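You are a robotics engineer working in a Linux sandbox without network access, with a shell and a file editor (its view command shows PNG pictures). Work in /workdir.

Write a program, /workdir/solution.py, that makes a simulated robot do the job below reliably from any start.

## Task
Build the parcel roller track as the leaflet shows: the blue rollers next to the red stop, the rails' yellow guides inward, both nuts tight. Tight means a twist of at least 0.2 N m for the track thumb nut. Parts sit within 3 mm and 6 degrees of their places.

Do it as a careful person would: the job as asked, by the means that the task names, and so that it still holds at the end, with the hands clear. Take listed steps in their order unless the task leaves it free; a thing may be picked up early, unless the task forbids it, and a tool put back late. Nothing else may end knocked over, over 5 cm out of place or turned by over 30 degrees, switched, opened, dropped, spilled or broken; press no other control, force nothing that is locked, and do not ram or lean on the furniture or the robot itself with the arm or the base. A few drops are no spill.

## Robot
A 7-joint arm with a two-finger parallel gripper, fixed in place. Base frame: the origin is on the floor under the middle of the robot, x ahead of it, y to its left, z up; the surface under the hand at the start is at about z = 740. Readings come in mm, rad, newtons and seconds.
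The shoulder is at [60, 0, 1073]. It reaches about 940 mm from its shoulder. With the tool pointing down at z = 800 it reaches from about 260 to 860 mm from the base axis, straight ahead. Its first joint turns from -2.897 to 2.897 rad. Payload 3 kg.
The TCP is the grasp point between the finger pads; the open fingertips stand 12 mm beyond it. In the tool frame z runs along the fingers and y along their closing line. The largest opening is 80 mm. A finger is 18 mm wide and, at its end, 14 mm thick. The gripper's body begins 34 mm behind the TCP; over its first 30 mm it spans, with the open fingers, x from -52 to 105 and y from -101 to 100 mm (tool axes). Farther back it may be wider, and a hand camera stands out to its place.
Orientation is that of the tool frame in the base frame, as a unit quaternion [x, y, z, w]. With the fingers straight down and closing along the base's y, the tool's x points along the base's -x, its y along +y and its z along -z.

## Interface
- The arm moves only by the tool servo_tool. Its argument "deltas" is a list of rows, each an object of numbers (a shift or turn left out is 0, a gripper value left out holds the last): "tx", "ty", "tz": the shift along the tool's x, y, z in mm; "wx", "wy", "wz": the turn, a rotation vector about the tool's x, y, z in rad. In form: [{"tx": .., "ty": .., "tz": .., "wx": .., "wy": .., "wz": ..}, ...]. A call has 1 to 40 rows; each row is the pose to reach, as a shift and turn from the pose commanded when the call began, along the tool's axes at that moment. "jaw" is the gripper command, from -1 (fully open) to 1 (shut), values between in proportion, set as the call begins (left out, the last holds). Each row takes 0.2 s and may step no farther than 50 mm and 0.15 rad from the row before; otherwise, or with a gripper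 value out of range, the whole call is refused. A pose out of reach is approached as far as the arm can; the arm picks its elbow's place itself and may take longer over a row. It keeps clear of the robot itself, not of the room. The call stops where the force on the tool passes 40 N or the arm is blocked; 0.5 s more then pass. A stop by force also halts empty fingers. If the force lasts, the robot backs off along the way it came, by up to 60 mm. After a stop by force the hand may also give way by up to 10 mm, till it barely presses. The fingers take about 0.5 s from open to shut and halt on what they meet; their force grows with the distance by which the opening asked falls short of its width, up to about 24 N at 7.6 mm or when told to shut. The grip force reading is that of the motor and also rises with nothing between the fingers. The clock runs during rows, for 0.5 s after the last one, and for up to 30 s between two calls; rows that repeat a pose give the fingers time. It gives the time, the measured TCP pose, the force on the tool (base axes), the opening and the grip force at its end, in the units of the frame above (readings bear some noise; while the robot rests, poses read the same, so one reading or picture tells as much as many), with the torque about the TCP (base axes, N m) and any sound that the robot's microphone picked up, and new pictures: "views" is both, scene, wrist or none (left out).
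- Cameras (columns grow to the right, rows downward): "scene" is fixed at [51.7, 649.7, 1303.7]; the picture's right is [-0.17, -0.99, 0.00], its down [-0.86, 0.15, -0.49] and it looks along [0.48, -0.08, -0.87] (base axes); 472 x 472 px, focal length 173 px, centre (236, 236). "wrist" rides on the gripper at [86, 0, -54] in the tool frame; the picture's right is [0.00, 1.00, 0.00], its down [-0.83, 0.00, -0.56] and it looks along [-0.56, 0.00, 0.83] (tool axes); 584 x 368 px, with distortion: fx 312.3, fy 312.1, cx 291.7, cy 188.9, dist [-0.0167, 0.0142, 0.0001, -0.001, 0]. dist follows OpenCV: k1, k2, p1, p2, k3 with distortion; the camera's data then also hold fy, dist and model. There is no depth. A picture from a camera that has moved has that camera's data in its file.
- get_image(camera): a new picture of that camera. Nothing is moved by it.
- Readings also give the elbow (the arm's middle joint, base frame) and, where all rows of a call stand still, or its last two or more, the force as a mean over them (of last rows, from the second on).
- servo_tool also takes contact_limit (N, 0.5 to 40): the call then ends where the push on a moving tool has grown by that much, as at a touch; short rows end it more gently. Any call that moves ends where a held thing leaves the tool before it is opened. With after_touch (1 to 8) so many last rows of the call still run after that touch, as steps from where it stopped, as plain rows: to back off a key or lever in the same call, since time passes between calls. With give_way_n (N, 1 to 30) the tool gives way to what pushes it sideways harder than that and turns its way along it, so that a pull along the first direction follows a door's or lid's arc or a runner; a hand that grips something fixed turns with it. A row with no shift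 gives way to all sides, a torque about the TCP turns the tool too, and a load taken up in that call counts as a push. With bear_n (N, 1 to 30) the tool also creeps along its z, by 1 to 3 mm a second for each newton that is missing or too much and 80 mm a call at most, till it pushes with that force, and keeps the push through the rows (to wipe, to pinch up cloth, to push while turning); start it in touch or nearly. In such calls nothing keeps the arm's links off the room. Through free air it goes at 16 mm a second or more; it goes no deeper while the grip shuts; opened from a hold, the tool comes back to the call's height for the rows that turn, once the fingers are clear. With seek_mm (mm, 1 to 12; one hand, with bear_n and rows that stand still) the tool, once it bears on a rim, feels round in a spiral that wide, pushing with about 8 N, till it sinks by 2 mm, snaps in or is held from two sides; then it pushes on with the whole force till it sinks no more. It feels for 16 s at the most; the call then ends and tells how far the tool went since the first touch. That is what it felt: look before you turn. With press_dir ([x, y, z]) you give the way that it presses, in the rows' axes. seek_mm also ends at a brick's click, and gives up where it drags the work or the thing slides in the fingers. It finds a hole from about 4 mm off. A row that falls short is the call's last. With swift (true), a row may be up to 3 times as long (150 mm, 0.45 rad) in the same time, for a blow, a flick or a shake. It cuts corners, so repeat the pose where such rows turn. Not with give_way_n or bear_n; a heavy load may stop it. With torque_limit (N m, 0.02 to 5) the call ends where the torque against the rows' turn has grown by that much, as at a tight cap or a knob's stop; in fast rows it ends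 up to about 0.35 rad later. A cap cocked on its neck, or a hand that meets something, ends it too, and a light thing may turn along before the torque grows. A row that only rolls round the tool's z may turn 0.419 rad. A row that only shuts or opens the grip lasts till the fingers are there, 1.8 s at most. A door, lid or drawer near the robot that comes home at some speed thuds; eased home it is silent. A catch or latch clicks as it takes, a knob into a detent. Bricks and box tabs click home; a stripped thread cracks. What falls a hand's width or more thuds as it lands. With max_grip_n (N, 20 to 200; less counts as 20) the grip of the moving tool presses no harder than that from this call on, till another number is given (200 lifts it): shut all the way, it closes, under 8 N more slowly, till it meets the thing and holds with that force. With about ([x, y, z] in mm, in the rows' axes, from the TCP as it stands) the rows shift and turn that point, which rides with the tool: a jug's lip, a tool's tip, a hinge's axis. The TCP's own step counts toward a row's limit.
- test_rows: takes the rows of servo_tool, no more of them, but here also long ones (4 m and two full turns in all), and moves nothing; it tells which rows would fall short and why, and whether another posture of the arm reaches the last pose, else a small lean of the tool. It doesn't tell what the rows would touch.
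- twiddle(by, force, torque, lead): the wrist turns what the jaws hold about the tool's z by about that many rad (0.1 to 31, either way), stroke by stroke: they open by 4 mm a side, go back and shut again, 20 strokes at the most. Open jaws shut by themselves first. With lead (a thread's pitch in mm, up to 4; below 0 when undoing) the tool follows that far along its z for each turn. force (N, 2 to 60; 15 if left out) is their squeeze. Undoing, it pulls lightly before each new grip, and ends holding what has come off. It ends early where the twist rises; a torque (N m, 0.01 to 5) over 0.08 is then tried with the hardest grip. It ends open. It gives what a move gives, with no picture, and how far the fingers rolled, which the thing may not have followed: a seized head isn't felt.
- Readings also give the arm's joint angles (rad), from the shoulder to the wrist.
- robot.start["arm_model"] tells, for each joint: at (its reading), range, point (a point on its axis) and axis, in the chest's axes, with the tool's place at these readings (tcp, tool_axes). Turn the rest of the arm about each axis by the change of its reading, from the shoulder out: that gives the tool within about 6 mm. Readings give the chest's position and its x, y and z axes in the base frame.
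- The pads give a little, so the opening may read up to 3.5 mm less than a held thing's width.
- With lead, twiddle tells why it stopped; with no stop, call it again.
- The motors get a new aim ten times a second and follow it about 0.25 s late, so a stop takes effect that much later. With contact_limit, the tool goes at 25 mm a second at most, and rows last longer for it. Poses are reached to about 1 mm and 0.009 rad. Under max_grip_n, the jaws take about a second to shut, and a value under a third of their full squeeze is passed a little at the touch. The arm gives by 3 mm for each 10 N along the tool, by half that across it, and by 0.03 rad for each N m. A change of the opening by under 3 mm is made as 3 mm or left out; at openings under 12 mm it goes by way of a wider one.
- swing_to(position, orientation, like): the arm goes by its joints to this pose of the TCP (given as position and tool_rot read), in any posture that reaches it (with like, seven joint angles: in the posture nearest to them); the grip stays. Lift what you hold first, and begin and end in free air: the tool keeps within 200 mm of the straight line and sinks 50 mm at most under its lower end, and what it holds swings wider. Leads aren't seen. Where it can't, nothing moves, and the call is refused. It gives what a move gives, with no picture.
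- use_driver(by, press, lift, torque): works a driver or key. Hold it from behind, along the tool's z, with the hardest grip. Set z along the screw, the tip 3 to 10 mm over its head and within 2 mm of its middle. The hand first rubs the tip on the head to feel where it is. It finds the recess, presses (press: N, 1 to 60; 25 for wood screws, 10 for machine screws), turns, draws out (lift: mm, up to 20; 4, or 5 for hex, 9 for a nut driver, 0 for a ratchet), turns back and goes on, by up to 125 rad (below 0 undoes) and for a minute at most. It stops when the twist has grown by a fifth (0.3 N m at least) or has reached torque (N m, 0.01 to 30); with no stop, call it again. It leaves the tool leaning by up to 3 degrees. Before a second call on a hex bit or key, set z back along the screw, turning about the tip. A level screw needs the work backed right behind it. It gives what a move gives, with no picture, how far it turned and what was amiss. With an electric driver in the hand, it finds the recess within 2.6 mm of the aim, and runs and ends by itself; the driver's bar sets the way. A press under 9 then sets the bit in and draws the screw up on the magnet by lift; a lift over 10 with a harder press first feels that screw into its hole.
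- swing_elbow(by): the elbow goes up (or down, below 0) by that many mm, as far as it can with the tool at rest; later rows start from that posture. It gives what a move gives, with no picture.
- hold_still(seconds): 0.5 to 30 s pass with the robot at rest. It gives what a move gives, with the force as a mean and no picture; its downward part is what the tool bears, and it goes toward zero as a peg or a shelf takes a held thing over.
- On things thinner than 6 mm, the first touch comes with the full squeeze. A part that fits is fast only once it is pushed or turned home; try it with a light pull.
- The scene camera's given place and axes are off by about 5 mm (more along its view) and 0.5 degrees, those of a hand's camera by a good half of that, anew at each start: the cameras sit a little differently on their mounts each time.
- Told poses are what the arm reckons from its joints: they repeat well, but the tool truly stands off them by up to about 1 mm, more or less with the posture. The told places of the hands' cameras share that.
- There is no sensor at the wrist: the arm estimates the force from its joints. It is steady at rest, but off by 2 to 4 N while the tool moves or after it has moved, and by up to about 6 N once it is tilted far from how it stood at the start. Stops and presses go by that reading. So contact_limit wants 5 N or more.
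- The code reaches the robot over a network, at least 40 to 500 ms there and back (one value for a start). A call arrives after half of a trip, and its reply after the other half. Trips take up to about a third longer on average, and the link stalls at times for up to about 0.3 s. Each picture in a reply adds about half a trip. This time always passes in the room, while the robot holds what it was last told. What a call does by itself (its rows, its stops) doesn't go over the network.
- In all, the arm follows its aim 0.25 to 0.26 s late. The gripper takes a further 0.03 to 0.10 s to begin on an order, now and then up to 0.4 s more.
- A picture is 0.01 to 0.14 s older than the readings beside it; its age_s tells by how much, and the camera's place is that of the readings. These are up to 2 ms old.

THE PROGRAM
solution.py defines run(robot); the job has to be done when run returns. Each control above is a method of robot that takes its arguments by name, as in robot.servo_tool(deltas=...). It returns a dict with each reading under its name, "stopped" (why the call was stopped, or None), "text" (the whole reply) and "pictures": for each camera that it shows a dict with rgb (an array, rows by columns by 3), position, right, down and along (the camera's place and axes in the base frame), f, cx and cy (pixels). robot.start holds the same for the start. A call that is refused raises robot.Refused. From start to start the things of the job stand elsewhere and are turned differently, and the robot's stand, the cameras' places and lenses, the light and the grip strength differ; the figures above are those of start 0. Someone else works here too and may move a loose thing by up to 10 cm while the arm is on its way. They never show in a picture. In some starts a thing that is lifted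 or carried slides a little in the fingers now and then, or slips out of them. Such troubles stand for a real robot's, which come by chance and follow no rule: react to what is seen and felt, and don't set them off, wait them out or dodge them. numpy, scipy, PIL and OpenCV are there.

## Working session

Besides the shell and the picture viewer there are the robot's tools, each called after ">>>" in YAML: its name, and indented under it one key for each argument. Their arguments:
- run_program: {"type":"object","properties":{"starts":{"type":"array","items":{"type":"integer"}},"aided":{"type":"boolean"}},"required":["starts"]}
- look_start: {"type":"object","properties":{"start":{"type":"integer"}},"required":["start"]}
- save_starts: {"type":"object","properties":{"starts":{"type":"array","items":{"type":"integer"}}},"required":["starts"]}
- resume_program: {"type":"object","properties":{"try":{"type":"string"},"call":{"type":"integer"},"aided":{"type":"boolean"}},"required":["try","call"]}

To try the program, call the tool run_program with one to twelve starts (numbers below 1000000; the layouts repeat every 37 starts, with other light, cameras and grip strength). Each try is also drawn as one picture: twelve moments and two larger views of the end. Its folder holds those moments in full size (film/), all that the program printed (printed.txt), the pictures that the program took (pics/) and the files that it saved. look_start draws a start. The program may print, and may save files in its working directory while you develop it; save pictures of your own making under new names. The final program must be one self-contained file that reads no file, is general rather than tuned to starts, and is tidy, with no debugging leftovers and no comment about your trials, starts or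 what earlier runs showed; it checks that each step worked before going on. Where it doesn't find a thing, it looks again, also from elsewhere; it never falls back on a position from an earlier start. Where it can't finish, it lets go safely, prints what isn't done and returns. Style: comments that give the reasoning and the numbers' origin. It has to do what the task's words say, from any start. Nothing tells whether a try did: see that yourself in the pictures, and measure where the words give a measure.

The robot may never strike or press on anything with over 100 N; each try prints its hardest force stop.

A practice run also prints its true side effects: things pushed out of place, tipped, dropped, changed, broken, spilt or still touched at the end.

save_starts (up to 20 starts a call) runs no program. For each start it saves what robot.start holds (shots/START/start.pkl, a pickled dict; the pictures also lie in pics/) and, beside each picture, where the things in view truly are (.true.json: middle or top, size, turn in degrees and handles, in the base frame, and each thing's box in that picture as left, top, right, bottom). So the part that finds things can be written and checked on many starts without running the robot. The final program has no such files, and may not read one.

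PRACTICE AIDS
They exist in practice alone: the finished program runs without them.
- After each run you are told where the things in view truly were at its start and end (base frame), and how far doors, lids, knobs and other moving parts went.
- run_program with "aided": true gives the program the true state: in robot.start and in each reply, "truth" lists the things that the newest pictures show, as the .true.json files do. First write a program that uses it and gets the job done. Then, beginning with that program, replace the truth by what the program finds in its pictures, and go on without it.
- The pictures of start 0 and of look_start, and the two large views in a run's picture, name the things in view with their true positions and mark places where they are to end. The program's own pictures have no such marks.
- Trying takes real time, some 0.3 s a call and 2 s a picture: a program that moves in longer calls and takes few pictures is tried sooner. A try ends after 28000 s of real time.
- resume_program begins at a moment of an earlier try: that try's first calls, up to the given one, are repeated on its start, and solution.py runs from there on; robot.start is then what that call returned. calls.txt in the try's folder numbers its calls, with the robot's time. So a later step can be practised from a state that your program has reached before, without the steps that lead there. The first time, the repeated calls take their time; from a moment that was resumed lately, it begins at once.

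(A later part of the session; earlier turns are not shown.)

```bash
cd /workdir; cat src/s3_vision.py src/s4_search.py
```

```text
# ---------------------------------------------------------------- pictures

ANY = (-9, 9)
COLOURS = {                               # ranges of View.tones, about twice as wide as the parts' own
    "green": [(-0.35, 0.25), (-9, -0.25), ANY, ANY],
    "cream": [(0.04, 0.25), (-0.12, 0.12), (-1.1, 9), ANY],
    "paper": [(0.025, 0.15), (-0.05, 0.12), (-0.8, 9), ANY],
    "steel": [(-0.2, 0.15), (-0.2, 0.15), ANY, (0.04, 9)],
    "blue": [(-9, -0.45), (-9, 0), ANY, ANY],
    "red": [(0.2, 1.0), (0.65, 9), ANY, ANY],
    "yellow": [(0.5, 9), (0.05, 0.45), ANY, ANY],
    "black": [(-0.25, 0.15), (-0.2, 0.15), (-9, -0.65), ANY],
    "table": [(-0.06, 0.04), (-0.1, 0.06), (-1.0, 0.35), ANY],
}


def told_mount(reply):
    """The hand camera's pose in the tool frame, as the robot tells it."""
    picture = reply["pictures"]["wrist"]
    axes = Rotation.from_matrix(np.array([picture["right"], picture["down"], picture["along"]]).T)
    return inverse(tool_pose(reply)) @ pose_of(picture["position"], axes.as_matrix())


class View:
    """One picture of the hand camera, with the camera's pose and the bodies known to be in the way."""

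    def __init__(self, reply, mount, tint=None):
        picture = reply["pictures"]["wrist"]
        self.rgb = np.asarray(picture["rgb"], np.float32)
        self.tool = tool_pose(reply)
        self.pose = self.tool @ mount     # from the tool's pose, so that the arm's own error cancels
        self.focal = np.array([picture["f"], picture.get("fy", picture["f"])])
        self.centre = np.array([picture["cx"], picture["cy"]])
        self.lens = np.array(picture.get("dist", np.zeros(5)), float)
        self.fingers = finger_shape(reply["width"], margin=1.0)
        self.tint = tint                  # the table's warmth and redness, once they are known
        self.maps = {}
        self.screens = []                 # (shape, pose) of other bodies that may hide things

    @property
    def eye(self):
        return self.pose[:3, 3]

    def project(self, points, pose=None):
        """Pixels of points in the base frame; what is behind the camera lands far outside."""
        pose = self.pose if pose is None else pose
        seen = (points - pose[:3, 3]) @ pose[:3, :3]
        depth = np.maximum(seen[..., 2], 1e-3)
        x, y = np.clip(seen[..., 0] / depth, -2, 2), np.clip(seen[..., 1] / depth, -2, 2)
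        k1, k2, p1, p2, k3 = self.lens
        r2 = x * x + y * y
        gain = 1 + r2 * (k1 + r2 * (k2 + r2 * k3))
        bent = np.stack([x * gain + 2 * p1 * x * y + p2 * (r2 + 2 * x * x),
                         y * gain + 2 * p2 * x * y + p1 * (r2 + 2 * y * y)], axis=-1)
        return bent * self.focal + self.centre

    def rays(self, pixels):
        matrix = np.array([[self.focal[0], 0, self.centre[0]], [0, self.focal[1], self.centre[1]], [0, 0, 1]])
        flat = cv2.undistortPoints(np.asarray(pixels, float).reshape(-1, 1, 2), matrix, self.lens).reshape(-1, 2)
        return np.c_[flat, np.ones(len(flat))] @ self.pose[:3, :3].T

    def land(self, pixels, height):
        """Where the pixels' rays meet the level plane at this height."""
        rays = self.rays(pixels)
        return self.eye + rays * ((height - self.eye[2]) / np.minimum(rays[:, 2], -1e-3))[:, None]

    def inside(self, pixels, border=4):
        rows, columns = self.rgb.shape[:2]
        return ((pixels > border) & (pixels < np.array([columns, rows]) - 1 - border)).all(-1)

    def read(self, image, pixels):
        """The values of an image of this picture's size at the pixels nearest to those given."""
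        rows, columns = self.rgb.shape[:2]
        whole = np.clip(np.rint(pixels), 0, [columns - 1, rows - 1]).astype(int)
        return image[whole[..., 1], whole[..., 0]]

    def shows(self, points):
        """Which points are in the picture and behind neither the fingers nor a known body."""
        shown = self.inside(self.project(points))
        for shape, pose in [(self.fingers, self.tool)] + self.screens:
            back = inverse(pose)
            shown &= ~shape.hides(apply(back, points), apply(back, self.eye))
        return shown

    def outline(self, shape, pose):
        """A shape's edge points that show (own coordinates), their pixels and the edges' normals there."""
        points, tangents = shape.outline(apply(inverse(pose), self.eye))
        shown = self.shows(apply(pose, points))
        points, tangents = points[shown], tangents[shown]
        pixels = self.project(apply(pose, points))
        along = unit(self.project(apply(pose, points + 0.2 * tangents)) - pixels)
        return points, pixels, np.c_[-along[:, 1], along[:, 0]]

    @cached_property
    def channels(self):
        """Brightness and two colour differences. The cream blocks differ from the grey table
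        by only 8 % in blue, but colour has little grain, so that difference counts double."""
        red, green, blue = np.moveaxis(self.rgb, 2, 0)
        return np.dstack([(red + green + blue) / 3, red + green - 2 * blue, (red - green) / 2])

    @cached_property
    def grain(self):
        """The usual slope of the channels per pixel: most of a picture is plain, so this is its noise."""
        slopes = gaussian_filter1d(cv2.blur(self.channels, (1, 3)), 0.6, axis=1, order=1)
        return float(np.percentile(np.linalg.norm(slopes, axis=2), 45))

    def least_slope(self, brightness):
        """What counts as an edge: well over the grain, and steeper than a soft shadow's 1 % per pixel."""
        return 2 * self.grain + 0.012 * brightness

    @cached_property
    def tones(self):
        """Warmth, redness and brightness as logarithms, counted from the table's, and local contrast."""
        red, green, blue = np.moveaxis(np.log(cv2.GaussianBlur(self.rgb, (0, 0), 1.0) + 4), 2, 0)
        tones = np.dstack([(red + green) / 2 - blue, red - green, (red + green + blue) / 3])
        if self.tint is not None:
            table = (np.abs(tones[..., :2] - self.tint) < 0.025).all(2)
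            tones -= np.median(tones[table], axis=0) if table.mean() > 0.03 else (*self.tint, np.log(140))
        bright = tones[..., 2]
        contrast = np.sqrt(np.abs(cv2.blur(bright ** 2, (11, 11)) - cv2.blur(bright, (11, 11)) ** 2))
        return np.dstack([tones, contrast])

    def coloured(self, colour):
        if colour not in self.maps:
            low, high = np.array(COLOURS[colour]).T
            self.maps[colour] = ((self.tones > low) & (self.tones < high)).all(2)
        return self.maps[colour]

    def silhouette(self, shape, pose):
        mask = np.zeros(self.rgb.shape[:2], np.uint8)
        for corners in shape.hulls:
            pixels = self.project(apply(pose, corners))
            cv2.fillConvexPoly(mask, cv2.convexHull(np.rint(pixels).astype(np.int32)), 1)
        return mask

    @cached_property
    def open(self):
        """The pixels that the fingers leave free."""
        return cv2.dilate(self.silhouette(self.fingers, self.tool), np.ones((5, 5))) == 0

    @cached_property
    def ridges(self):
        """For eight directions of the normal, how clearly each pixel is such an edge (0 to 1)."""
        smooth = cv2.GaussianBlur(self.channels, (0, 0), 0.8)
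        dx, dy = (cv2.Sobel(smooth, cv2.CV_32F, *order, scale=1 / 8) for order in ((1, 0), (0, 1)))
        angle = 0.5 * np.arctan2(2 * (dx * dy).sum(2), (dx * dx - dy * dy).sum(2))
        slope = np.sqrt((dx * dx + dy * dy).sum(2))
        grid = np.dstack(np.meshgrid(*map(np.arange, slope.shape[::-1]))).astype(np.float32)
        across = np.dstack([np.cos(angle), np.sin(angle)])
        crest = np.all([slope >= cv2.remap(slope, grid + k * across, None, cv2.INTER_LINEAR) for k in (-1, 1)], 0)
        strength = crest * np.clip(slope / self.least_slope(smooth[..., 0]) - 0.6, 0, 1)
        return [strength * np.maximum(np.cos(2 * (angle - k * np.pi / 8)), 0) ** 2 for k in range(8)]

    def edge_map(self, radius):
        """The ridges spread over so many pixels, weakening with distance; 0.4 where nothing can be seen."""
        if radius not in self.maps:
            spread = [np.mean([cv2.dilate(ridge.astype(np.float32), np.ones((2 * r + 1, 2 * r + 1)))
                               for r in (radius - 1, radius)], axis=0) for ridge in self.ridges]
            self.maps[radius] = np.where(self.open, np.array(spread), 0.4)
            self.maps[radius][:, [0, -1]] = self.maps[radius][:, :, [0, -1]] = 0.4
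        return self.maps[radius]

    def edges_near(self, pixels, normals, reach):
        """For each pixel, how far along its normal the clearest edge within reach lies (nan: none)."""
        steps = np.arange(-np.ceil(2 * reach) - 5, np.ceil(2 * reach) + 6) / 2
        along = np.c_[normals[:, 1], -normals[:, 0]]
        spots = (pixels[:, None, None] + steps[None, :, None, None] * normals[:, None, None]
                 + np.arange(-1, 2)[None, None, :, None] * along[:, None, None])
        spots = spots.reshape(len(pixels), -1, 2).astype(np.float32)
        strip = cv2.remap(self.channels, spots, None, cv2.INTER_CUBIC, borderMode=cv2.BORDER_REPLICATE)
        profile = strip.reshape(len(pixels), len(steps), 3, 3).mean(2)
        slope = 2 * np.linalg.norm(gaussian_filter1d(profile, 1.2, axis=1, order=1, mode="nearest"), axis=2)
        before, here, after = slope[:, 4:-6], slope[:, 5:-5], slope[:, 6:-4]
        steps = steps[5:-5]
        floor = self.least_slope(profile[:, :, 0].mean(1, keepdims=True))
        peaks = np.where((here >= before) & (here > after) & (here > floor), np.sqrt(here), 0)
        best = (peaks * np.exp(-0.5 * (steps / reach) ** 2)).argmax(1)
        pick = np.arange(len(pixels)), best
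        bend = np.minimum(before[pick] - 2 * here[pick] + after[pick], -1e-6)
        offsets = steps[best] + 0.25 * (before[pick] - after[pick]) / bend
        return np.where(peaks[pick] > 0, offsets, np.nan)

    def match(self, shape, pose, reach):
        """Pairs a shape's edge points with edges in the picture: points, edge pixels, normals."""
        points, pixels, normals = self.outline(shape, pose)
        if len(points) == 0:
            return points, pixels, normals
        offsets = self.edges_near(pixels, normals, reach)
        found = np.isfinite(offsets)
        return points[found], (pixels + offsets[:, None] * normals)[found], normals[found]

    def support(self, shape, pose):
        """The share of a shape's shown edge points that lie within 0.8 px of an edge, and their number.
        Points of a rare direction count more, or two long parallel lines would pass for a roller."""
        _, pixels, normals = self.outline(shape, pose)
        if len(pixels) == 0:
            return 0.0, 0
        alike = (np.abs(normals @ normals.T) > np.cos(20 * DEG)).sum(1)
        met = np.abs(self.edges_near(pixels, normals, 1.0)) < 0.8
        return float(np.average(met, weights=alike ** -0.6)), len(pixels)


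def misfit(view, pairs, pose, camera=None):
    """How far, in pixels, each paired point lies from its edge."""
    points, pixels, normals = pairs
    return ((view.project(apply(pose, points), camera) - pixels) * normals).sum(1)


def solve(residuals, x, spread, reach):
    """One robust least-squares step from x, each unknown drawn lightly to zero on the scale of its
    spread. Pairs that miss by over half the reach count ever less."""
    now = residuals(x)
    slopes = np.array([residuals(x + 1e-3 * nudge) - now for nudge in np.diag(spread)]).T / 1e-3
    step, pull = np.zeros(len(x)), 0.1 * np.eye(len(x))
    for _ in range(8):
        weighted = slopes.T / (1 + ((now + slopes @ step) / (reach / 2)) ** 2)
        step = -np.linalg.solve(weighted @ slopes + pull, weighted @ now + pull @ (x / spread))
    return x + step * spread


def fit(views, shape, guess, spread, axes=np.eye(3), reaches=(4, 3, 2, 1.5, 1, 1)):
    """Moves a shape until its edges lie on the pictures'. spread tells for three shifts and three
    turns along the axes how far off the guess may be; zero holds that one fixed."""
    spread = np.array(spread, float)
    free = spread > 0

    def moved(x):
        twist = np.zeros(6)
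        twist[free] = x
        return nudged(guess, twist, axes)

    x = np.zeros(free.sum())
    for reach in reaches:
        pairs = [view.match(shape, moved(x), reach) for view in views]
        x = solve(lambda x: np.concatenate([misfit(*each, moved(x)) for each in zip(views, pairs)]),
                  x, spread[free], reach)
    return moved(x)


# ---------------------------------------------------------------- finding parts

class Part:
    def __init__(self, kind, pose, score=1.0):
        self.kind, self.pose, self.score = kind, pose, score
        self.sightings = 1
        self.misses = []                  # (grip, place) of tries that came to nothing

    @property
    def shape(self):
        return self.kind.shape

    @property
    def middle(self):
        return apply(self.pose, self.kind.middle)

    def distance(self, points):
        return self.shape.distance(apply(inverse(self.pose), np.atleast_2d(points)))


def rest_height(kind, axes):
    """How high a part's middle is above what it rests on."""
    return -((kind.shape.skin - kind.middle) @ axes[2]).min()


def guesses(view, kind, rest, ground, near, within):
    """Rough poses in which a part resting this way has its colour and its edges where the picture has."""
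    colour = view.coloured(kind.colour) & view.open
    pixels = np.argwhere(colour[::2, ::2])[:, ::-1] * 2
    if len(pixels) == 0:
        return []
    rest, raised = rest
    lift = rest_height(kind, rest) + raised
    spots = view.land(pixels, ground(view.land(pixels, TABLE + lift)) + lift)
    # A part that spans under 14 px can't be told from others.
    keep = np.linalg.norm(spots - view.eye, axis=1) < min(kind.radius * view.focal[0] / 9, 900)
    if near is not None:
        keep &= np.linalg.norm((spots - near)[:, :2], axis=1) < within
    grid = 1.4 * kind.slack
    spots = spots[keep][np.unique(np.rint(spots[keep, :2] / grid), axis=0, return_index=True)[1]]
    likely = np.where(view.open, colour, 0.6)
    likely[[0, -1]] = likely[:, [0, -1]] = 0.6
    period = kind.period if rest is kind.rests[0][0] else 2 * np.pi
    found = []
    for yaw in np.arange(0, period + 1e-6, 2 * kind.slack / kind.radius):
        axes = turn(Z * yaw) @ rest
        share = view.read(likely, view.project(spots[:, None] + (kind.core - kind.middle) @ axes.T)).mean(1)
        origins = spots[share > 0.76] - axes @ kind.middle
        tiles = np.rint(origins[:, :2] / 80) @ (1, 1000)    # within a tile the same edges show
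        for tile in np.unique(tiles):
            places = origins[tiles == tile]
            sample = pose_of(places.mean(0), axes)
            points, tangents = kind.shape.outline(apply(inverse(sample), view.eye))
            points, tangents = (each[::1 + len(each) // 120] @ axes.T for each in (points, tangents))
            along = view.project(sample[:3, 3] + points + tangents) - view.project(sample[:3, 3] + points)
            bins = np.rint(np.arctan2(along[:, 0], -along[:, 1]) / (np.pi / 8)).astype(int) % 8
            edges = view.edge_map(int(np.ceil(kind.slack * view.focal[0] / norm(sample[:3, 3] - view.eye))))
            at = np.rint(view.project(places[:, None] + points)).astype(int)
            scores = edges[bins, at[..., 1].clip(0, edges.shape[1] - 1), at[..., 0].clip(0, edges.shape[2] - 1)].mean(1)
            found += [Part(kind, pose_of(place, axes), score) for place, score in zip(places, scores) if score > 0.4]
    return found


def likeness(view, part):
    """How well the picture bears out a part at this pose, from 0 to 1: its edges are there, and
    its colour fills its silhouette without going on around it."""
    support, count = view.support(part.shape, part.pose)
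    own = len(part.shape.outline(apply(inverse(part.pose), view.eye))[0])
    if count < 0.4 * own:
        return 0.0
    core = apply(part.pose, part.kind.core)
    core = core[view.shows(core)]
    colour = view.coloured(part.kind.colour)
    fill = view.read(colour, view.project(core)).mean() if len(core) else 0.0
    body = view.silhouette(part.shape, part.pose)
    ring = (cv2.dilate(body, np.ones((11, 11))) > cv2.dilate(body, np.ones((5, 5)))) & view.open
    spill = colour[ring].mean() if ring.any() and part.kind is not STEEL else 0.0
    part.info = (round(support, 2), round(fill, 2), round(spill, 2), round(count / own, 2))  #D
    return support * min(1.0, fill / 0.8) * min(1.0, 1.2 - spill) * min(1.0, 0.5 + 0.6 * count / own)


def refined(views, part, slack):
    """The part fitted to the pictures as it rests, from a pose within about slack of the true one."""
    kind = part.kind
    spread = (slack, slack, 0, 0, 0, slack / kind.radius if kind.period else 0)
    reach = slack * views[0].focal[0] / norm(part.middle - views[0].eye)
    reaches = [max(1.0, reach * share) for share in (1.3, 1, 0.7, 0.5, 0.3, 0.2)]
    better = Part(kind, fit(views, kind.shape, part.pose, spread, reaches=reaches))
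    better.score = max(likeness(view, better) for view in views)
    return better


def search(view, kind, ground, near=None, within=0, rests=None, enough=0.68):
    """The parts of a kind that the picture shows, the surest first."""
    rough = [part for rest in rests or kind.rests[:1] for part in guesses(view, kind, rest, ground, near, within)]
    rough.sort(key=lambda part: -part.score)
    middles = np.array([part.middle for part in rough])
    corners = np.array([apply(part.pose, kind.core[0]) for part in rough])
    waiting, tried = np.ones(len(rough), bool), []
    while waiting.any() and len(tried) < 40:
        k = waiting.argmax()
        tried.append(refined([view], rough[k], kind.slack))
        tried[-1].rough = rough[k].score  #D
        waiting &= np.maximum(*(np.linalg.norm(each - each[k], axis=1) for each in (middles, corners))) > 3 * kind.slack
        if tried[-1].score > 0.8:
            waiting &= tried[-1].distance(middles) > 3
    found = []
    for part in sorted(tried, key=lambda part: -part.score):
        if part.score > enough and all(other.distance(apply(part.pose, kind.core)).min() > 2 for other in found):
            found.append(part)
    return found
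```

```bash
cd /workdir; cat src/s5_arm.py src/s6_grips.py
```

```text
# ---------------------------------------------------------------- the arm

class Trouble(Exception):
    """A step went wrong in a way that another try may mend."""


DOWN = np.diag([-1.0, 1.0, -1.0])         # fingers down, the camera looking along +x


def facing(yaw, pitch=0.0):
    """Tool axes with the camera looking along this heading; pitch raises the view."""
    return turn(Z * yaw) @ turn(-Y * pitch) @ DOWN


def backed(tool, by):
    return shifted(tool, -tool[:3, 2] * by)


class Arm:
    """Moves the tool through poses in the base frame and keeps the latest readings."""

    def __init__(self, robot):
        self.robot = robot
        self.reply = robot.start
        self.aim = self.pose              # the commanded pose, as far as it is known
        self.shoulder = np.add(robot.start["chest position"], robot.start["arm_model"]["point"][1])

    @property
    def pose(self):
        return tool_pose(self.reply)

    @property
    def width(self):
        return self.reply["width"]

    def bearing(self, place):
        return heading(place - self.shoulder)

    def split(self, pose):
        """A pose as seven numbers that can be blended: place, lean and yaw. The yaw is counted
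        the way the last joint can turn: from 119 degrees right of the arm's bearing to 209 left."""
        lean = unit(np.array([pose[1, 2], -pose[0, 2], 0])) * angle_between(-Z, pose[:3, 2])
        yaw = heading(-turn(-lean) @ pose[:3, 0])
        middle = self.bearing(pose[:3, 3]) + 45 * DEG
        return np.r_[pose[:3, 3], lean, middle + wrapped(yaw - middle)]

    def strain(self, pose):
        """How awkward a pose is for the arm: about 1 for a lean of 15 degrees, infinite out of reach."""
        lean = angle_between(-Z, pose[:3, 2])
        # The last joint lies 210 behind the TCP and 88 aside of the wrist, which gets 719 from the shoulder.
        outward = pose[:3, 3] - 210 * pose[:3, 2] - self.shoulder
        stretch = norm(outward - 88 * unit(outward - (outward @ pose[:3, 2]) * pose[:3, 2]))
        if lean > 50 * DEG or stretch > 714:
            return np.inf
        yaw = (self.split(pose)[6] - self.bearing(pose[:3, 3])) / DEG
        return ((lean / (15 * DEG)) ** 2 + (max(0, stretch - 702) / 8) ** 2
                + abs(yaw) / 300 + (max(0, abs(yaw - 45) - 150) / 10) ** 2)

    def between(self, start, goal, stride=45.0):
        """Poses from start to goal in steps that the servo takes (50 mm and 0.15 rad at most)."""
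        a, b = self.split(start), self.split(goal)
        count = int(np.ceil(max(norm((b - a)[:3]) / stride, norm((b - a)[3:]) / 0.12, 1e-3)))
        blends = (a + (b - a) * k / count for k in range(1, count + 1))
        return [pose_of(each[:3], turn(each[3:6]) @ facing(each[6])) for each in blends]

    def servo(self, poses, opening=None, **options):
        """One call through these poses. Returns why it was stopped, or None."""
        # Rows count from the commanded pose. That is the measured one, unless the arm gives under a load.
        back = inverse(self.aim if norm(self.aim[:3, 3] - self.pose[:3, 3]) > 2 else self.pose)
        steps = [np.r_[step[:3, 3], turn_vector(step[:3, :3])] for step in (back @ pose for pose in poses)]
        rows = [dict(zip(("tx", "ty", "tz", "wx", "wy", "wz"), map(float, step))) for step in steps]
        if opening is not None:
            options["jaw"] = float(np.clip(1 - opening / 40, -1, 1))
        self.reply = self.robot.servo_tool(deltas=rows, **options)
        self.aim = self.pose if self.reply["stopped"] or "out of reach" in self.reply["text"] else poses[-1]
        if self.reply["stopped"] or "reach" in self.reply["text"]: note("   stop:", self.reply["stopped"], [l for l in self.reply["text"].split("\n") if "reach" in l or "sound" in l or "heard" in l])  #D
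        return self.reply["stopped"]

    def go(self, *goals, stride=45.0, picture=False, **options):
        """Straight through the goals, in calls of under half a turn. Returns why it was stopped, or None."""
        for _ in range(12):
            poses, ends = [], []
            for goal in goals:
                poses += self.between(poses[-1] if poses else self.pose, goal, stride)
                ends.append(len(poses))
            if len(poses) <= 24:
                break
            stopped = self.servo(poses[:22], **options)
            if stopped:
                return stopped
            goals = [goal for goal, end in zip(goals, ends) if end > 22]
        if picture:                       # the arm lags by 0.25 s and a picture by 0.14 s: let it come to rest
            return self.servo(poses[:24] + poses[:24][-1:], views="wrist", **options)
        return self.servo(poses[:24], **options)

    def move(self, *goals, **options):
        """The same through free air, where the tool has to arrive."""
        stopped = self.go(*goals, **options)
        off = inverse(goals[-1]) @ self.pose
        if stopped or norm(off[:3, 3]) > 5 or norm(turn_vector(off[:3, :3])) > 3 * DEG:
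            raise Trouble(stopped or "the arm fell short of a pose")

    def settle(self, goal, tolerance):
        """The joints stick by up to a millimetre; repeat the correction until the tool is this close sideways."""
        for _ in range(8):
            off = goal[:3, 3] - self.pose[:3, 3]
            twist = norm(turn_vector(goal[:3, :3] @ self.pose[:3, :3].T))
            if norm(off[:2]) < tolerance and abs(off[2]) < 1.5 and twist < tolerance * DEG:
                return
            self.move(goal)

    def jaws(self, opening, **options):
        return self.servo([self.pose], opening=opening, **options)


# ---------------------------------------------------------------- grips and seats

class Grip:
    def __init__(self, pose, width, cost):
        self.pose, self.width, self.cost = pose, width, cost      # the tool's pose in the part's coordinates

    @property
    def opening(self):
        """3.5 mm to spare on each side; to under 12 mm the jaws would go by way of a wider opening."""
        return max(self.width + 7, 13)


def pinches(kind, closing, width, anchors, cost=0.0, top=Z):
    """The grips that close along one axis of a part, coming from all around that axis in steps of
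    15 degrees. Each anchor is a point for the pads to cover, how far the tips pass it, and a cost."""
    grips = []
    for (anchor, past, extra), step, flip in product(anchors, range(24), (1, -1)):
        y, z = flip * closing, turn(closing * step * 15 * DEG) @ -top
        tool = pose_of(anchor - z * (12 - past), np.c_[np.cross(y, z), y, z])
        if apply(inverse(tool), np.vstack(kind.shape.hulls))[:, 2].min() > -30 or kind in (STEEL, BLUE, RAIL):
            grips.append(Grip(tool, width, cost + extra))         # clear of the palm
    return grips


@cache
def grips_of(kind):
    if kind is BLOCK:                     # 8 deep leaves the tips 4 over the wall; 6 lifts the palm over the stop
        anchors = [((0, 0, 18), 4, 0), ((0, 0, 19), 3, 0.7)]
        return (pinches(kind, X, 20, anchors + [((0, y, 18), 4, 1.5) for y in (-4, 4)])
                + pinches(kind, Y, 12, anchors, cost=1.2))
    if kind in (STEEL, BLUE):             # 6 past the axis keeps the tips over the socket
        anchors = [((0, 0, z), past, (z / 10) ** 2 + (6 - past) / 2) for z in (0, -12, 12) for past in (6, 4)]
        return [grip for spin in np.arange(-20, 21, 5) * DEG
                for grip in pinches(kind, level(spin), 26, anchors, top=level(spin + 90 * DEG))]
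    if kind is STOP:                      # 13 deep keeps the tips over the blue roller
        return (pinches(kind, X, 14, [((0, 0, 55), 6, 0), ((0, -15, 55), 6, 1.5), ((0, 15, 55), 6, 1.5)])
                + pinches(kind, Y, 60, [((0, 0, 55), 6, 0)], cost=1))
    if kind is RAIL:                      # by the guide, just beside the stud, the tips over the rollers
        return pinches(kind, Y, 4, [((x, -23, 16.6), 6, 0) for x in (-16, 16)])
    return [grip for spin in np.arange(0, 180, 15) * DEG      # the nut by its head
            for grip in pinches(kind, level(spin), 27, [((0, 0, 26), 4, 0)])]


@cache
def twins(kind):
    """The turns of a part that leave it as it was."""
    if kind in (STEEL, BLUE):
        return [pose_of(axes=turn(Y * flip) @ turn(Z * spin * DEG)) for flip in (0, np.pi) for spin in range(-20, 21, 5)]
    count = {RAIL: 1, NUT: 24}.get(kind, 2)
    return [pose_of(axes=turn(Z * 2 * np.pi * k / count)) for k in range(count)]


class Seat:
    """Where a part belongs, in the frame's coordinates, and from how far above that it may meet something."""

    def __init__(self, name, kind, place, entry, axes=UPRIGHT):
        self.name, self.kind, self.pose, self.entry = name, kind, pose_of(place, axes), entry


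def leaflet_steps():
    """The seats in the leaflet's order. The middle pockets and the near rail allow the
    fewest grips, so within their steps they come first, while the choice of parts is widest."""
    walls = (("far", 1), ("near", -1))
    seats = [Seat(f"block at {x} in the {wall} wall", BLOCK, (x, side * POCKET_Y, 20), 10)
             for wall, side in walls for x in sorted(STATIONS, key=abs)]
    seats += [Seat(f"{kind.name} at {x}", kind, (x, 0, 37), 8, LEVEL)
              for kind, x in zip([STEEL] * 3 + [BLUE] * 2, STATIONS)]
    seats += [Seat("red stop", STOP, (SOCKET_X, 0, 6), 22)]
    seats += [Seat(f"{wall} rail", RAIL, (0, side * PIN_Y, BOSS_TOP), 16, turn(Z * (1 - side) * np.pi / 2))
              for wall, side in walls[::-1]]
    return seats + [Seat(f"{wall} nut", NUT, (0, side * PIN_Y, BOSS_TOP + 4), 12) for wall, side in walls]
```

```bash
cd /workdir; cat src/s7_table.py src/s8_job.py; cat dev/mk.py dev/devlog.py dev/lib.py dev/show.py
```

```text
# ---------------------------------------------------------------- what is where

class Bench:
    """Keeps track of the things on the table, and takes the hand about between them."""

    def __init__(self, arm, seats):
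        self.arm = arm
        self.mount = told_mount(arm.robot.start)
        self.tint = None
        self.frame = self.leaflet = None
        self.wanted = Counter(seat.kind for seat in seats)        # parts that are not yet in their seats
        self.loose = []
        self.fitted = []                  # (part, its pose in the frame's coordinates)
        self.held = None                  # the part in the fingers ...
        self.hold = None                  # ... and its pose in the tool frame
        self.next_spot = 0

    def bodies(self, but=()):
        for part, place in self.fitted:
            part.pose = self.frame.pose @ place
        if self.held:
            self.held.pose = self.arm.pose @ self.hold
        known = [self.frame, self.leaflet, self.held] + [part for part, _ in self.fitted] + self.loose
        return [part for part in known if part and part not in but]

    def ground(self, places):
        """The height of what a thing at these places would rest on: table, frame floor or wall."""
        if not self.frame:
            return np.full(len(places), TABLE)
        x, y, _ = np.abs(apply(inverse(self.frame.pose), places)).T
        return TABLE + np.select([(x > 141.5) | (y > 88), y < 53.4], [0, 6], WALL_TOP)

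    # ---- moving

    def room(self, tool, opening, but=(), floor=TABLE):
        """The least gap between the hand at this pose and the table or a known body."""
        hand, back = hand_shape(round(opening)), inverse(tool)
        gap = apply(tool, np.vstack(hand.hulls))[:, 2].min() - floor
        for body in self.bodies(but=(*but, self.held)):
            if norm(body.middle - tool[:3, 3]) < body.kind.radius + 250:
                points = apply(back @ body.pose, body.shape.skin)
                points = points[(np.abs(points - (30, 0, -140)) < (100, 120, 170)).all(1)]
                gap = min(gap, hand.distance(points).min(initial=np.inf))
        return gap

    def travel(self, goal, **options):
        """Up, across above everything on the table, and down; by a detour if the leaflet is in the way."""
        arm, here = self.arm, self.arm.pose
        opening = max(arm.width, options.get("opening", 0))
        load = np.vstack(hand_shape(round(opening)).hulls)
        if self.held:
            load = np.vstack([load, apply(self.hold, np.vstack(self.held.shape.hulls))])
        tops = [apply(body.pose, np.vstack(body.shape.hulls))[:, 2].max() for body in self.bodies((self.leaflet, self.held))]
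        hang = max(-(load @ pose[2, :3]).min() for pose in [here] + arm.between(here, goal))
        height = max([TABLE + 62] + tops) + 12 + hang     # the stop is 62 tall, even before it has been seen
        ends = [shifted(pose, Z * max(0, height - pose[2, 3])) for pose in (here, goal)]
        for inward in (0, 40, 80, 160):
            turning = [shifted(end, -level(arm.bearing(end[:3, 3])) * inward) for end in ends if inward]
            route = [ends[0], *turning, ends[1]]
            way = [pose for a, b in zip(route, route[1:]) for pose in arm.between(a, b, 25)][:-1]
            others = self.bodies(but=[self.leaflet])
            if all(self.room(pose, opening, others) > 6 and arm.strain(pose) < np.inf for pose in way):
                break
        route = [pose for pose, other in zip(route, [here] + route) if not np.allclose(pose, other)]
        arm.move(*route, *([] if route and np.allclose(route[-1], goal) else [goal]), **options)

    # ---- looking

    def view(self):
        return View(self.arm.reply, self.mount, self.tint)

    def screened(self, view, *but):
        view.screens = [(body.shape, body.pose) for body in self.bodies(but)]
        return view

    def look(self, target, distance, aside=0.0, pitch=0.0):
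        """A picture centred on a place, from the robot's side of it or so far round to the left."""
        for back_off in range(0, 300, 30):
            axes = facing(self.arm.bearing(target) + aside, pitch)
            camera = axes @ self.mount[:3, :]
            tool = pose_of(target - camera[:, 2] * distance - camera[:, 3], axes)
            tool = shifted(tool, -level(self.arm.bearing(target)) * back_off)
            if self.arm.strain(tool) < 6 and self.room(tool, 80) > 20:
                break
        self.travel(tool, picture=True, opening=80)
        return self.view()

    def find_frame(self):
        """Sweeps the table from high up, to both sides of where the hand starts."""
        start = self.arm.bearing(self.arm.pose[:3, 3])
        for aside, radius in [(a, 430) for a in (0, 35, 70, -35, -70)] + [(a, 340) for a in (-52, -17, 17, 52, 90)]:
            yaw = start + aside * DEG
            tool = pose_of(self.arm.shoulder * (1, 1, 0) + level(yaw) * radius + Z * (TABLE + 290), facing(yaw, 8 * DEG))
            self.arm.move(tool, picture=True, opening=80)
            view = self.view()
            for frame in search(view, FRAME, self.ground, enough=0.35)[:1]:
                note("frame?", frame.middle, frame.score, frame.info)  #D
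                if self.calibrate(frame):
                    return True
        return False

    def calibrate(self, frame):
        """The camera sits up to 7 mm off its told place. Pictures of the frame from four sides
        agree only with the true mount, so the mount and the frame's pose are solved together."""
        views = [self.look(frame.middle, 260, aside * DEG, pitch * DEG)
                 for aside, pitch in ((-60, 0), (0, -12), (65, 0), (130, -8))]
        told = self.mount

        def unknowns(x):
            return nudged(told, x[:6]), nudged(frame.pose, np.r_[x[6:8], 0, 0, 0, x[8]])

        def residuals(x):
            mount, pose = unknowns(x)
            return np.concatenate([misfit(view, each, pose, view.tool @ mount) for view, each in zip(views, pairs)])

        x = np.zeros(9)
        for reach in (10, 8, 6, 5, 4, 4, 3, 3, 2, 2, 1.5, 1, 1):
            mount, pose = unknowns(x)
            for view in views:
                view.pose = view.tool @ mount
            pairs = [view.match(frame.shape, pose, reach) for view in views]
            x = solve(residuals, x, np.array([3, 3, 3, 0.01, 0.01, 0.01, 5, 5, 0.03]), reach)
        mount, pose = unknowns(x)
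        note("calibrated", x, [view.support(frame.shape, pose) for view in views], pose[:3, 3], heading(pose[:3, 0]) / DEG)  #D
        if np.mean([view.support(frame.shape, pose)[0] for view in views]) < 0.68:
            return False
        self.mount, self.frame = mount, Part(FRAME, pose)
        # Most of what lies round the frame is bare table: that gives the colour that all others are counted from.
        ring = apply(pose, [level(angle) * (200, 140, 0) for angle in np.arange(0, 2 * np.pi, 0.02)])
        tones = [view.read(view.tones, view.project(ring[self.screened(view).shows(ring)])) for view in views]
        self.tint = np.median(np.vstack(tones), axis=0)[:2]
        note("tint", self.tint)  #D
        return True

    def find_leaflet(self):
        """It stands close behind the frame, so the hand has to know of it."""
        for aside in (5, 20, -10):
            yaw = self.arm.bearing(self.frame.middle) + aside * DEG
            self.travel(pose_of(self.frame.middle - level(yaw) * 220 + Z * 280, facing(yaw, 25 * DEG)), picture=True)
            found = search(self.screened(self.view()), LEAFLET, self.ground, self.frame.middle, 450, enough=0.5)
            note("leaflet", [(apply(inverse(self.frame.pose), p.pose[:3, 3]), p.score, p.info) for p in found])  #D
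            if found:
                self.leaflet = min(found, key=lambda board: norm(board.middle - self.frame.middle))
                return

    def missing(self):
        seen = Counter(part.kind for part in self.loose)
        return list(self.wanted - seen)

    def review(self, view, kinds=(), near=None, within=0):
        """Brings the loose parts up to date with a picture, and searches it for more of some kinds.
        Returns the parts that were plainly not where they had been."""
        gone = []
        for part in list(self.loose):
            in_sight = self.screened(view, part).shows(apply(part.pose, part.kind.core)).mean()
            away = norm(part.middle - view.eye)
            if in_sight < 0.4 or away > 420:
                continue
            again = refined([view], part, 1.5)
            if again.score > 0.6:
                part.sightings += 1
                if again.score * 300 / away > part.score or norm(again.middle - part.middle) > 1.5 and again.score > 0.75:
                    part.pose, part.score = again.pose, again.score * 300 / away
            elif in_sight > 0.9 and again.score < 0.5:
                gone.append(part)
                self.loose.remove(part)
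                note("  gone", part.kind.name, part.middle, again.score, getattr(again, "info", None))  #D
        for kind in kinds:
            self.screened(view, *(part for part in self.loose if part.kind is kind))
            for part in search(view, kind, self.ground, near, within):
                core = apply(part.pose, kind.core)
                if all(body.distance(core).min() > 1 for body in self.bodies()) and norm((part.middle - self.arm.shoulder)[:2]) < 950:
                    part.score *= 300 / norm(part.middle - view.eye)
                    self.loose.append(part)
                    note("  new", kind.name, part.middle, heading(part.pose[:3, 0]) / DEG, part.info)  #D
        return gone

    def spots(self):
        """Places to search from: rings round the frame, as far as they can be seen, each from three sides."""
        places = [apply(self.frame.pose, level(angle * DEG) * radius)
                  for radius in (270, 440) for angle in (20, -30, -90, -160, 160, 70)]
        return [(place, aside * DEG) for aside in (0, 60, -60) for place in places
                if 330 < norm((place - self.arm.shoulder)[:2]) < 900]

    def look_on(self):
        """Searches the next spot for whatever is missing."""
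        spots = self.spots()
        place, aside = spots[self.next_spot % len(spots)]
        self.next_spot += 1
        self.review(self.look(place, 310, aside, -8 * DEG), self.missing())

    def survey(self):
        while self.missing() and self.next_spot < 9:
            self.look_on()
        note("survey", self.next_spot, Counter(p.kind.name for p in self.loose))  #D


# ---------------------------------------------------------------- the job

HOVER = 45.0                              # from here the camera has a part in the middle of its picture


class Fitter:
    """Takes parts from the table and puts them into their seats."""

    def __init__(self, arm, bench):
        self.arm, self.bench = arm, bench

    def choose(self, parts, targets):
        """The cheapest (part, grip, target) with room for the hand at both ends, or None."""
        arm, bench = self.arm, self.bench
        picks = [(grip.cost + arm.strain(part.pose @ grip.pose) + 3 * part.misses.count(grip) + len(part.misses) / 2,
                  part, grip) for part in parts for grip in grips_of(part.kind)]
        best, least = None, np.inf
        for cost, part, grip in sorted(picks, key=lambda pick: pick[0]):
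            if cost >= least:
                break
            cost += crowding(self.room_to_pick(part, grip))
            ends = [(arm.strain(target @ grip.pose), target) for target in targets] if cost < least else []
            for strain, target in sorted(ends, key=lambda end: end[0]):
                if cost + strain >= least:
                    break
                gap = min(bench.room(shifted(target @ grip.pose, Z * up), grip.opening, [part]) for up in (0, 15))
                if cost + strain + crowding(gap + 1) < least:
                    best, least = (part, grip, target), cost + strain + crowding(gap + 1)
        if best: note(f"  plan cost {least:.2f}", best[0].middle, "width", best[1].width, "lean", angle_between(-Z, (best[0].pose @ best[1].pose)[:3, 2]) / DEG, "yaws", [round((arm.split(p @ best[1].pose)[6] - arm.bearing(p[:3, 3])) / DEG) for p in (best[0].pose, best[2])], "room", self.room_to_pick(*best[:2]))  #D
        return best

    def room_to_pick(self, part, grip):
        floor = apply(part.pose, np.vstack(part.shape.hulls))[:, 2].min() - 1
        gap = np.inf
        for back in (0, 15, HOVER):
            gap = min(gap, self.bench.room(backed(part.pose @ grip.pose, back), grip.opening, [part], floor))
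            if gap < 0:
                break
        return gap

    def pick(self, part, grip):
        arm, bench = self.arm, self.bench
        before = part.middle
        part.misses.append(grip)
        bench.travel(backed(part.pose @ grip.pose, HOVER), opening=grip.opening, picture=True)
        # Someone may have moved it, or put another beside it, while the arm was on its way.
        part.score = 0
        gone = bench.review(bench.view(), {BLOCK, *bench.missing()} & set(+bench.wanted), before, 150)
        note("  hover", part.middle - before, part.score, gone and "GONE")  #D
        if part in gone:
            bench.review(bench.look(before, 280), bench.missing())
            raise Trouble("the part is no longer where it was")
        if crowding(self.room_to_pick(part, grip) + 0.5) == np.inf:
            raise Trouble("there is no room for the fingers")
        tool = part.pose @ grip.pose
        arm.move(backed(tool, 16))
        arm.settle(backed(tool, 16), 0.7)
        if arm.go(tool, contact_limit=7) and norm(arm.pose[:3, 3] - tool[:3, 3]) > 2:
            raise Trouble("a finger met something beside the part")
        arm.jaws(0)
        note("  shut", arm.width, arm.reply["grasp_force"], apply(inverse(tool), arm.pose[:3, 3]))  #D
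        if not grip.width - 4 < arm.width < grip.width + 2:
            arm.jaws(grip.opening)
            raise Trouble("the fingers did not close on the part")
        # The pads centre the part and square it; along their faces it stays as it stood.
        drift = inverse(arm.pose) @ tool
        bench.hold = pose_of(drift[:3, 3] * (1, 0, 1), turn(turn_vector(drift[:3, :3]) * Y)) @ inverse(grip.pose)
        bench.held = part
        bench.loose.remove(part)

    def check_hold(self, view):
        """Fits the part as it sits in the fingers, where it may have slid."""
        bench, part, tool = self.bench, self.bench.held, self.arm.pose
        bench.screened(view, *bench.bodies())
        best = None
        for slide in (0, 2.5, 5, 8, 12):
            guess = shifted(tool @ bench.hold, -Z * slide)
            pose = fit([view], part.shape, guess, (1, 0.1, 1, 0.003, 0.03, 0.006), tool[:3, :3], (6, 4, 3, 2, 1.5, 1))
            support = view.support(part.shape, pose)[0]
            if best is None or support > best[0] + 0.05:
                best = support, pose
            if support > 0.75:
                break
        d = best[1] @ inverse(tool @ bench.hold); note("  in hand", tool[:3, :3].T @ (best[1][:3, 3] - (tool @ bench.hold)[:3, 3]), tool[:3, :3].T @ turn_vector(d[:3, :3]) / DEG, best[0])  #D
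        if best[0] > 0.5:
            bench.hold = inverse(tool) @ best[1]

    def check_frame(self, view):
        """Fits the frame in the same picture as the part, so that the arm's own error drops out."""
        bench, frame = self.bench, self.bench.frame
        pose = fit([bench.screened(view, frame)], frame.shape, frame.pose, (1, 1, 1, 0, 0, 0.01))
        note("  frame", apply(inverse(frame.pose), pose[:3, 3]), (heading(pose[:3, 0]) - heading(frame.pose[:3, 0])) / DEG, view.support(frame.shape, pose))  #D
        if view.support(frame.shape, pose)[0] > 0.6:
            frame.pose = pose

    def place(self, seat, place, grip):
        arm, bench = self.arm, self.bench

        def tool_at(height):
            return shifted(bench.frame.pose @ place @ inverse(bench.hold), Z * height)

        bench.travel(tool_at(seat.entry + 8), picture=True)
        view = bench.view()
        self.check_hold(view)
        self.check_frame(view)
        arm.settle(tool_at(seat.entry + 2), 0.35)
        note("  settled", apply(inverse(tool_at(seat.entry + 2)), arm.pose[:3, 3]))  #D
        arm.go(shifted(arm.pose, -Z * (seat.entry + 6)), contact_limit=12, stride=5)
        note("  down", apply(inverse(tool_at(0)), arm.pose[:3, 3]), arm.reply["contact_force"])  #D
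        if seat.kind is NUT: nut_probe(self, tool_at)  #D
        part, bench.held = bench.held, None
        arm.jaws(grip.opening)
        arm.move(shifted(arm.pose, Z * 40), picture=True)
        view = bench.screened(bench.view())
        pose = fit([view], part.shape, bench.frame.pose @ place, (0.3, 0.3, 2, 0.01, 0.01, 0.01))
        note("  placed", apply(inverse(bench.frame.pose), pose[:3, 3]) - place[:3, 3], view.support(part.shape, pose))  #D
        bench.fitted.append((part, place))
        bench.wanted[seat.kind] -= 1

    def fill(self, seat):
        bench = self.bench
        for _ in range(6):
            try:
                parts = [part for part in bench.loose if part.kind is seat.kind]
                plan = self.choose(parts, [bench.frame.pose @ seat.pose @ twin for twin in twins(seat.kind)])
                if plan is None:
                    bench.look_on()
                    continue
                part, grip, target = plan
                place = inverse(bench.frame.pose) @ target
                self.pick(part, grip)
                self.place(seat, place, grip)
                return True
            except Trouble as trouble:
                print(f"{seat.name}: {trouble}")
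                if bench.held: return False  #D
        return False


def crowding(gap):
    """The cost of a narrow gap beside the hand; under 1 mm it would touch."""
    return np.inf if gap < 1 else 3 / gap if gap < 10 else 0.3


def run(robot):
    seats = leaflet_steps()
    arm = Arm(robot)
    bench = Bench(arm, seats)
    fitter = Fitter(arm, bench)
    bench.find_frame()
    bench.find_leaflet()
    bench.survey()
    for seat in seats:
        note(seat.name, arm.reply["time_s"], round(time.process_time()))  #D
        if not fitter.fill(seat):
            break
import sys,glob,pickle
src=''.join(open(f).read() for f in sorted(glob.glob('/workdir/src/s*.py')))
for f in sys.argv[1:]:
    src+='\n'+open(f).read()
if 'MOUNTS' in src: src+='\nMOUNTS=%r\n'%pickle.dumps({k:v.tolist() for k,v in pickle.load(open('/workdir/tmp/mounts.pkl','rb')).items()})
src=src.replace('pickle.loads(MOUNTS)[0]','np.array(pickle.loads(MOUNTS)[0])')
open('/workdir/solution.py','w').write(src.rstrip()+'\n')
import time, pickle
def _fmt(x):
    if isinstance(x,np.ndarray): return '['+' '.join(f'{v:.2f}' for v in x.ravel())+']'
    if isinstance(x,(float,np.floating)): return f'{x:.2f}'
    if isinstance(x,(list,tuple)): return '('+' '.join(map(_fmt,x))+')'
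    return str(x)
def note(*a): print(*map(_fmt,a))
_view=Bench.view; _n=[0]
def _saving(self):
    r=dict(self.arm.reply); _n[0]+=1
    pickle.dump(dict(reply=r,mount=self.mount,tint=self.tint,bodies=[(b.kind.name,b.pose) for b in self.bodies()]),open(f'p{_n[0]:03d}.pkl','wb'))
    print(f'  [p{_n[0]}]')
    return _view(self)
Bench.view=_saving
def nut_probe(self,tool_at):
    arm=self.arm
    for k in range(3):
        q=arm.reply['joint angles'][6]
        arm.reply=arm.robot.twiddle(by=25,force=15,torque=0.35,lead=1.0)
        print(arm.reply['text']); note('q7',q,apply(inverse(tool_at(0)),arm.pose[:3,3]))
        if 'no stop' not in arm.reply['text'] and k>0: break
import pickle,glob,os,sys
from scipy.optimize import least_squares
_src=''.join(open(f).read() for f in sorted(glob.glob('/workdir/src/s*.py')))
exec(compile(_src,'solution','exec'))
def overlay(v,items,sc=2,crop=None):
    im=cv2.resize(v.rgb[:,:,::-1].astype('u1'),None,fx=sc,fy=sc,interpolation=cv2.INTER_CUBIC)
    for sh,po in items:
        _,px,n=v.outline(sh,po)
        if not len(px): continue
        off=v.edges_near(px,n,1.0)
        for u,o in zip((px+0.5)*sc-0.5,off):
            cv2.circle(im,(int(round(u[0])),int(round(u[1]))),1 if sc>2 else 0,(0,255,0) if abs(o)<0.8 else (255,0,255),-1)
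    if crop is not None:
        c=((v.project(np.array(crop[0],float))+0.5)*sc).astype(int); h=crop[1]
        im=cv2.copyMakeBorder(im,h,h,h,h,0); c=np.clip(c,0,[im.shape[1]-2*h,im.shape[0]-2*h]); im=im[c[1]:c[1]+2*h,c[0]:c[0]+2*h]
    return im
def grid(ims,cols,out='/workdir/tmp/m.png'):
    ims=list(ims)
    while len(ims)%cols: ims.append(np.zeros_like(ims[0]))
    cv2.imwrite(out,np.vstack([np.hstack(ims[i:i+cols]) for i in range(0,len(ims),cols)]))
KINDS={k.name:k for k in (FRAME,BLOCK,STEEL,BLUE,STOP,RAIL,NUT,LEAFLET)}
def load(run,n):
    d=pickle.load(open(glob.glob(f'/workdir/runs/{run}*/p{n:03d}.pkl')[0],'rb'))
    v=View(d['reply'],d['mount'],d['tint']); v.bodies=[Part(KINDS[k],p) for k,p in d['bodies']]; v.reply=d['reply']
    return v
exec(open('/workdir/dev/lib.py').read())
run,sc,cols=sys.argv[1],float(sys.argv[2]),int(sys.argv[3]); ims=[]
for n in sys.argv[4:]:
    v=load(run,int(n)); im=overlay(v,[(b.shape,b.pose) for b in v.bodies],sc); cv2.putText(im,n,(3,16),0,0.6,(0,0,255),2); ims.append(im)
grid(ims,cols)
```

```bash
cd /workdir; ls runs/013_start0 | head -40; cat runs/013_start0/printed.txt | head -60; cat tmp/cal.py; python dev/show.py 013 1.5 2 2 3 4 5
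```

```text
calls.txt
film
film.png
p001.pkl
p002.pkl
p003.pkl
p004.pkl
p005.pkl
p006.pkl
p007.pkl
p008.pkl
p009.pkl
p010.pkl
p011.pkl
p012.pkl
p013.pkl
p014.pkl
p015.pkl
p016.pkl
p017.pkl
p018.pkl
p019.pkl
pics
printed.txt
solution.py
  [p1]
frame? [349.19 567.50 743.00] 0.71 (0.71 1.00 0.00 1.00)
  [p2]
  [p3]
  [p4]
  [p5]
calibrated [-0.89 -0.84 0.03 -0.00 -0.00 -0.01 0.84 3.21 0.01] ((0.63 455) (0.71 470) (0.84 496) (0.75 462)) [350.03 570.71 740.00] -42.89
tint [-0.07 -0.10]
  [p6]
leaflet (([-35.70 574.76 6.10] 0.85 (1.00 0.86 0.45 0.82)) ([-160.04 569.82 6.10] 0.75 (0.88 0.88 0.45 1.00)) ([-103.61 205.05 6.10] 0.71 (0.71 1.00 0.01 0.91)))
  [p7]
  new block [505.12 432.20 751.33] 146.11 (0.89 1.00 0.00 1.00)
  new block [565.83 426.95 751.33] 116.10 (0.86 1.00 0.00 1.00)
  new block [532.86 394.36 751.33] 127.40 (0.80 1.00 0.00 1.00)
  new stop [522.64 339.69 772.00] 48.35 (0.97 1.00 0.00 1.00)
  new nut [528.30 626.54 756.00] 0.00 (0.88 1.00 0.04 1.00)
  new nut [584.21 360.34 756.00] 0.00 (0.86 1.00 0.00 1.00)
  [p8]
  new block [413.69 321.31 751.33] 154.27 (0.83 1.00 0.00 1.00)
  new block [334.42 367.87 751.33] 111.71 (0.83 1.00 0.00 1.00)
  new block [383.14 243.61 751.33] 132.75 (0.73 1.00 0.00 1.00)
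  new block [546.73 221.71 751.33] 116.80 (0.73 1.00 0.00 1.00)
  new block [403.25 210.99 751.33] 126.09 (0.73 1.00 0.00 1.00)
  [p9]
  new block [428.57 371.17 751.33] 142.33 (0.81 1.00 0.00 1.00)
  new block [310.02 285.22 751.33] 139.66 (0.77 1.00 0.00 1.00)
  new rail [167.65 440.73 758.00] -52.04 (0.93 1.00 0.00 1.00)
  new rail [225.02 491.18 758.00] -44.58 (0.74 1.00 0.00 0.98)
  [p10]
  new steel roller [166.79 755.12 761.37] 40.39 (0.70 1.00 0.00 1.00)
  new blue roller [211.41 794.96 757.54] 40.79 (0.77 1.00 0.00 0.78)
  [p11]
  new blue roller [81.80 683.26 758.14] 40.54 (0.77 1.00 0.00 0.79)
  [p12]
  [p13]
  [p14]
  [p15]
  new steel roller [124.25 720.68 759.24] 40.46 (0.89 1.00 0.00 1.00)
survey 9 Counter({'block': 10, 'nut': 2, 'rail': 2, 'steel roller': 2, 'blue roller': 2, 'stop': 1})
block at 0 in the far wall 65.20 27
  plan cost 0.95 [309.65 282.86 751.33] width 20 lean 0.00 yaws (0 -15) room 15.00
  [p16]
  hover [0.00 0.00 0.00] 0 ()
  shut 19.20 23.90 [0.34 0.30 -0.10]
  [p17]
  in hand [0.89 -0.28 1.70] [0.04 2.59 -0.33] 0.77
  frame [1.17 -0.17 -0.20] -0.01 (0.98 176)
  settled [0.63 -0.25 -0.23]
  down [0.81 -0.03 -0.74] (-2.50 -3.40 9.30)
block at 0 in the far wall: the arm fell short of a pose
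  plan cost 0.96 [545.40 220.90 751.33] width 20 lean 0.00 yaws (3 -14) room 10.00
  [p18]
  hover [1.08 -0.37 0.00] 1.92 ()
  shut 19.20 23.90 [0.67 -0.03 -0.30]
  [p19]
  in hand [1.12 -0.21 -0.69] [0.11 0.61 0.12] 0.72
  frame [-0.11 -0.09 0.18] 0.10 (0.92 180)
block at 0 in the far wall: the arm fell short of a pose
exec(open('dev/parfit.py').read())
def calibrate(replies,F,zfree=0.0):
    m0=told_mount(replies[0]); vs=[View(r,m0) for r in replies]
    spread=np.array([3,3,3,.01,.01,.01,5,5,max(zfree,1e-3),.03]); x=np.zeros(10)
    def un(x): return nudged(m0,x[:6]),nudged(F,np.r_[x[6:9],0,0,x[9]])
    for reach in (6,5,3,2,1.5,1,1):
        m,f=un(x)
        for v in vs: v.pose=v.tool@m
        pairs=[v.match(FRAME_SHAPE,f,reach) for v in vs]
        def res(x):
            m,f=un(x); return np.concatenate([misfit(v,p,f,v.tool@m) for v,p in zip(vs,pairs)])
        x=solve(res,x,spread)
    return *un(x),np.median(abs(res(x))),x
M={}
for s in S:
    rs=[r for n,r in R[s] if n=='frame']; t=[t for r in rs for t in r['truth'] if t['name']=='track frame'][0]
    for zf in (3,0):
        m,f,e,x=calibrate(rs,tp(t),zf); print(s,zf,m[:3,3].round(2),told_mount(rs[0])[:3,3].round(1),f[:3,3].round(2),t['centre'],round(heading(f[:3,0])/DEG,2),t['yaw'],e.round(3))
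    M[s]=m
pickle.dump(M,open('tmp/mounts.pkl','wb'))
```

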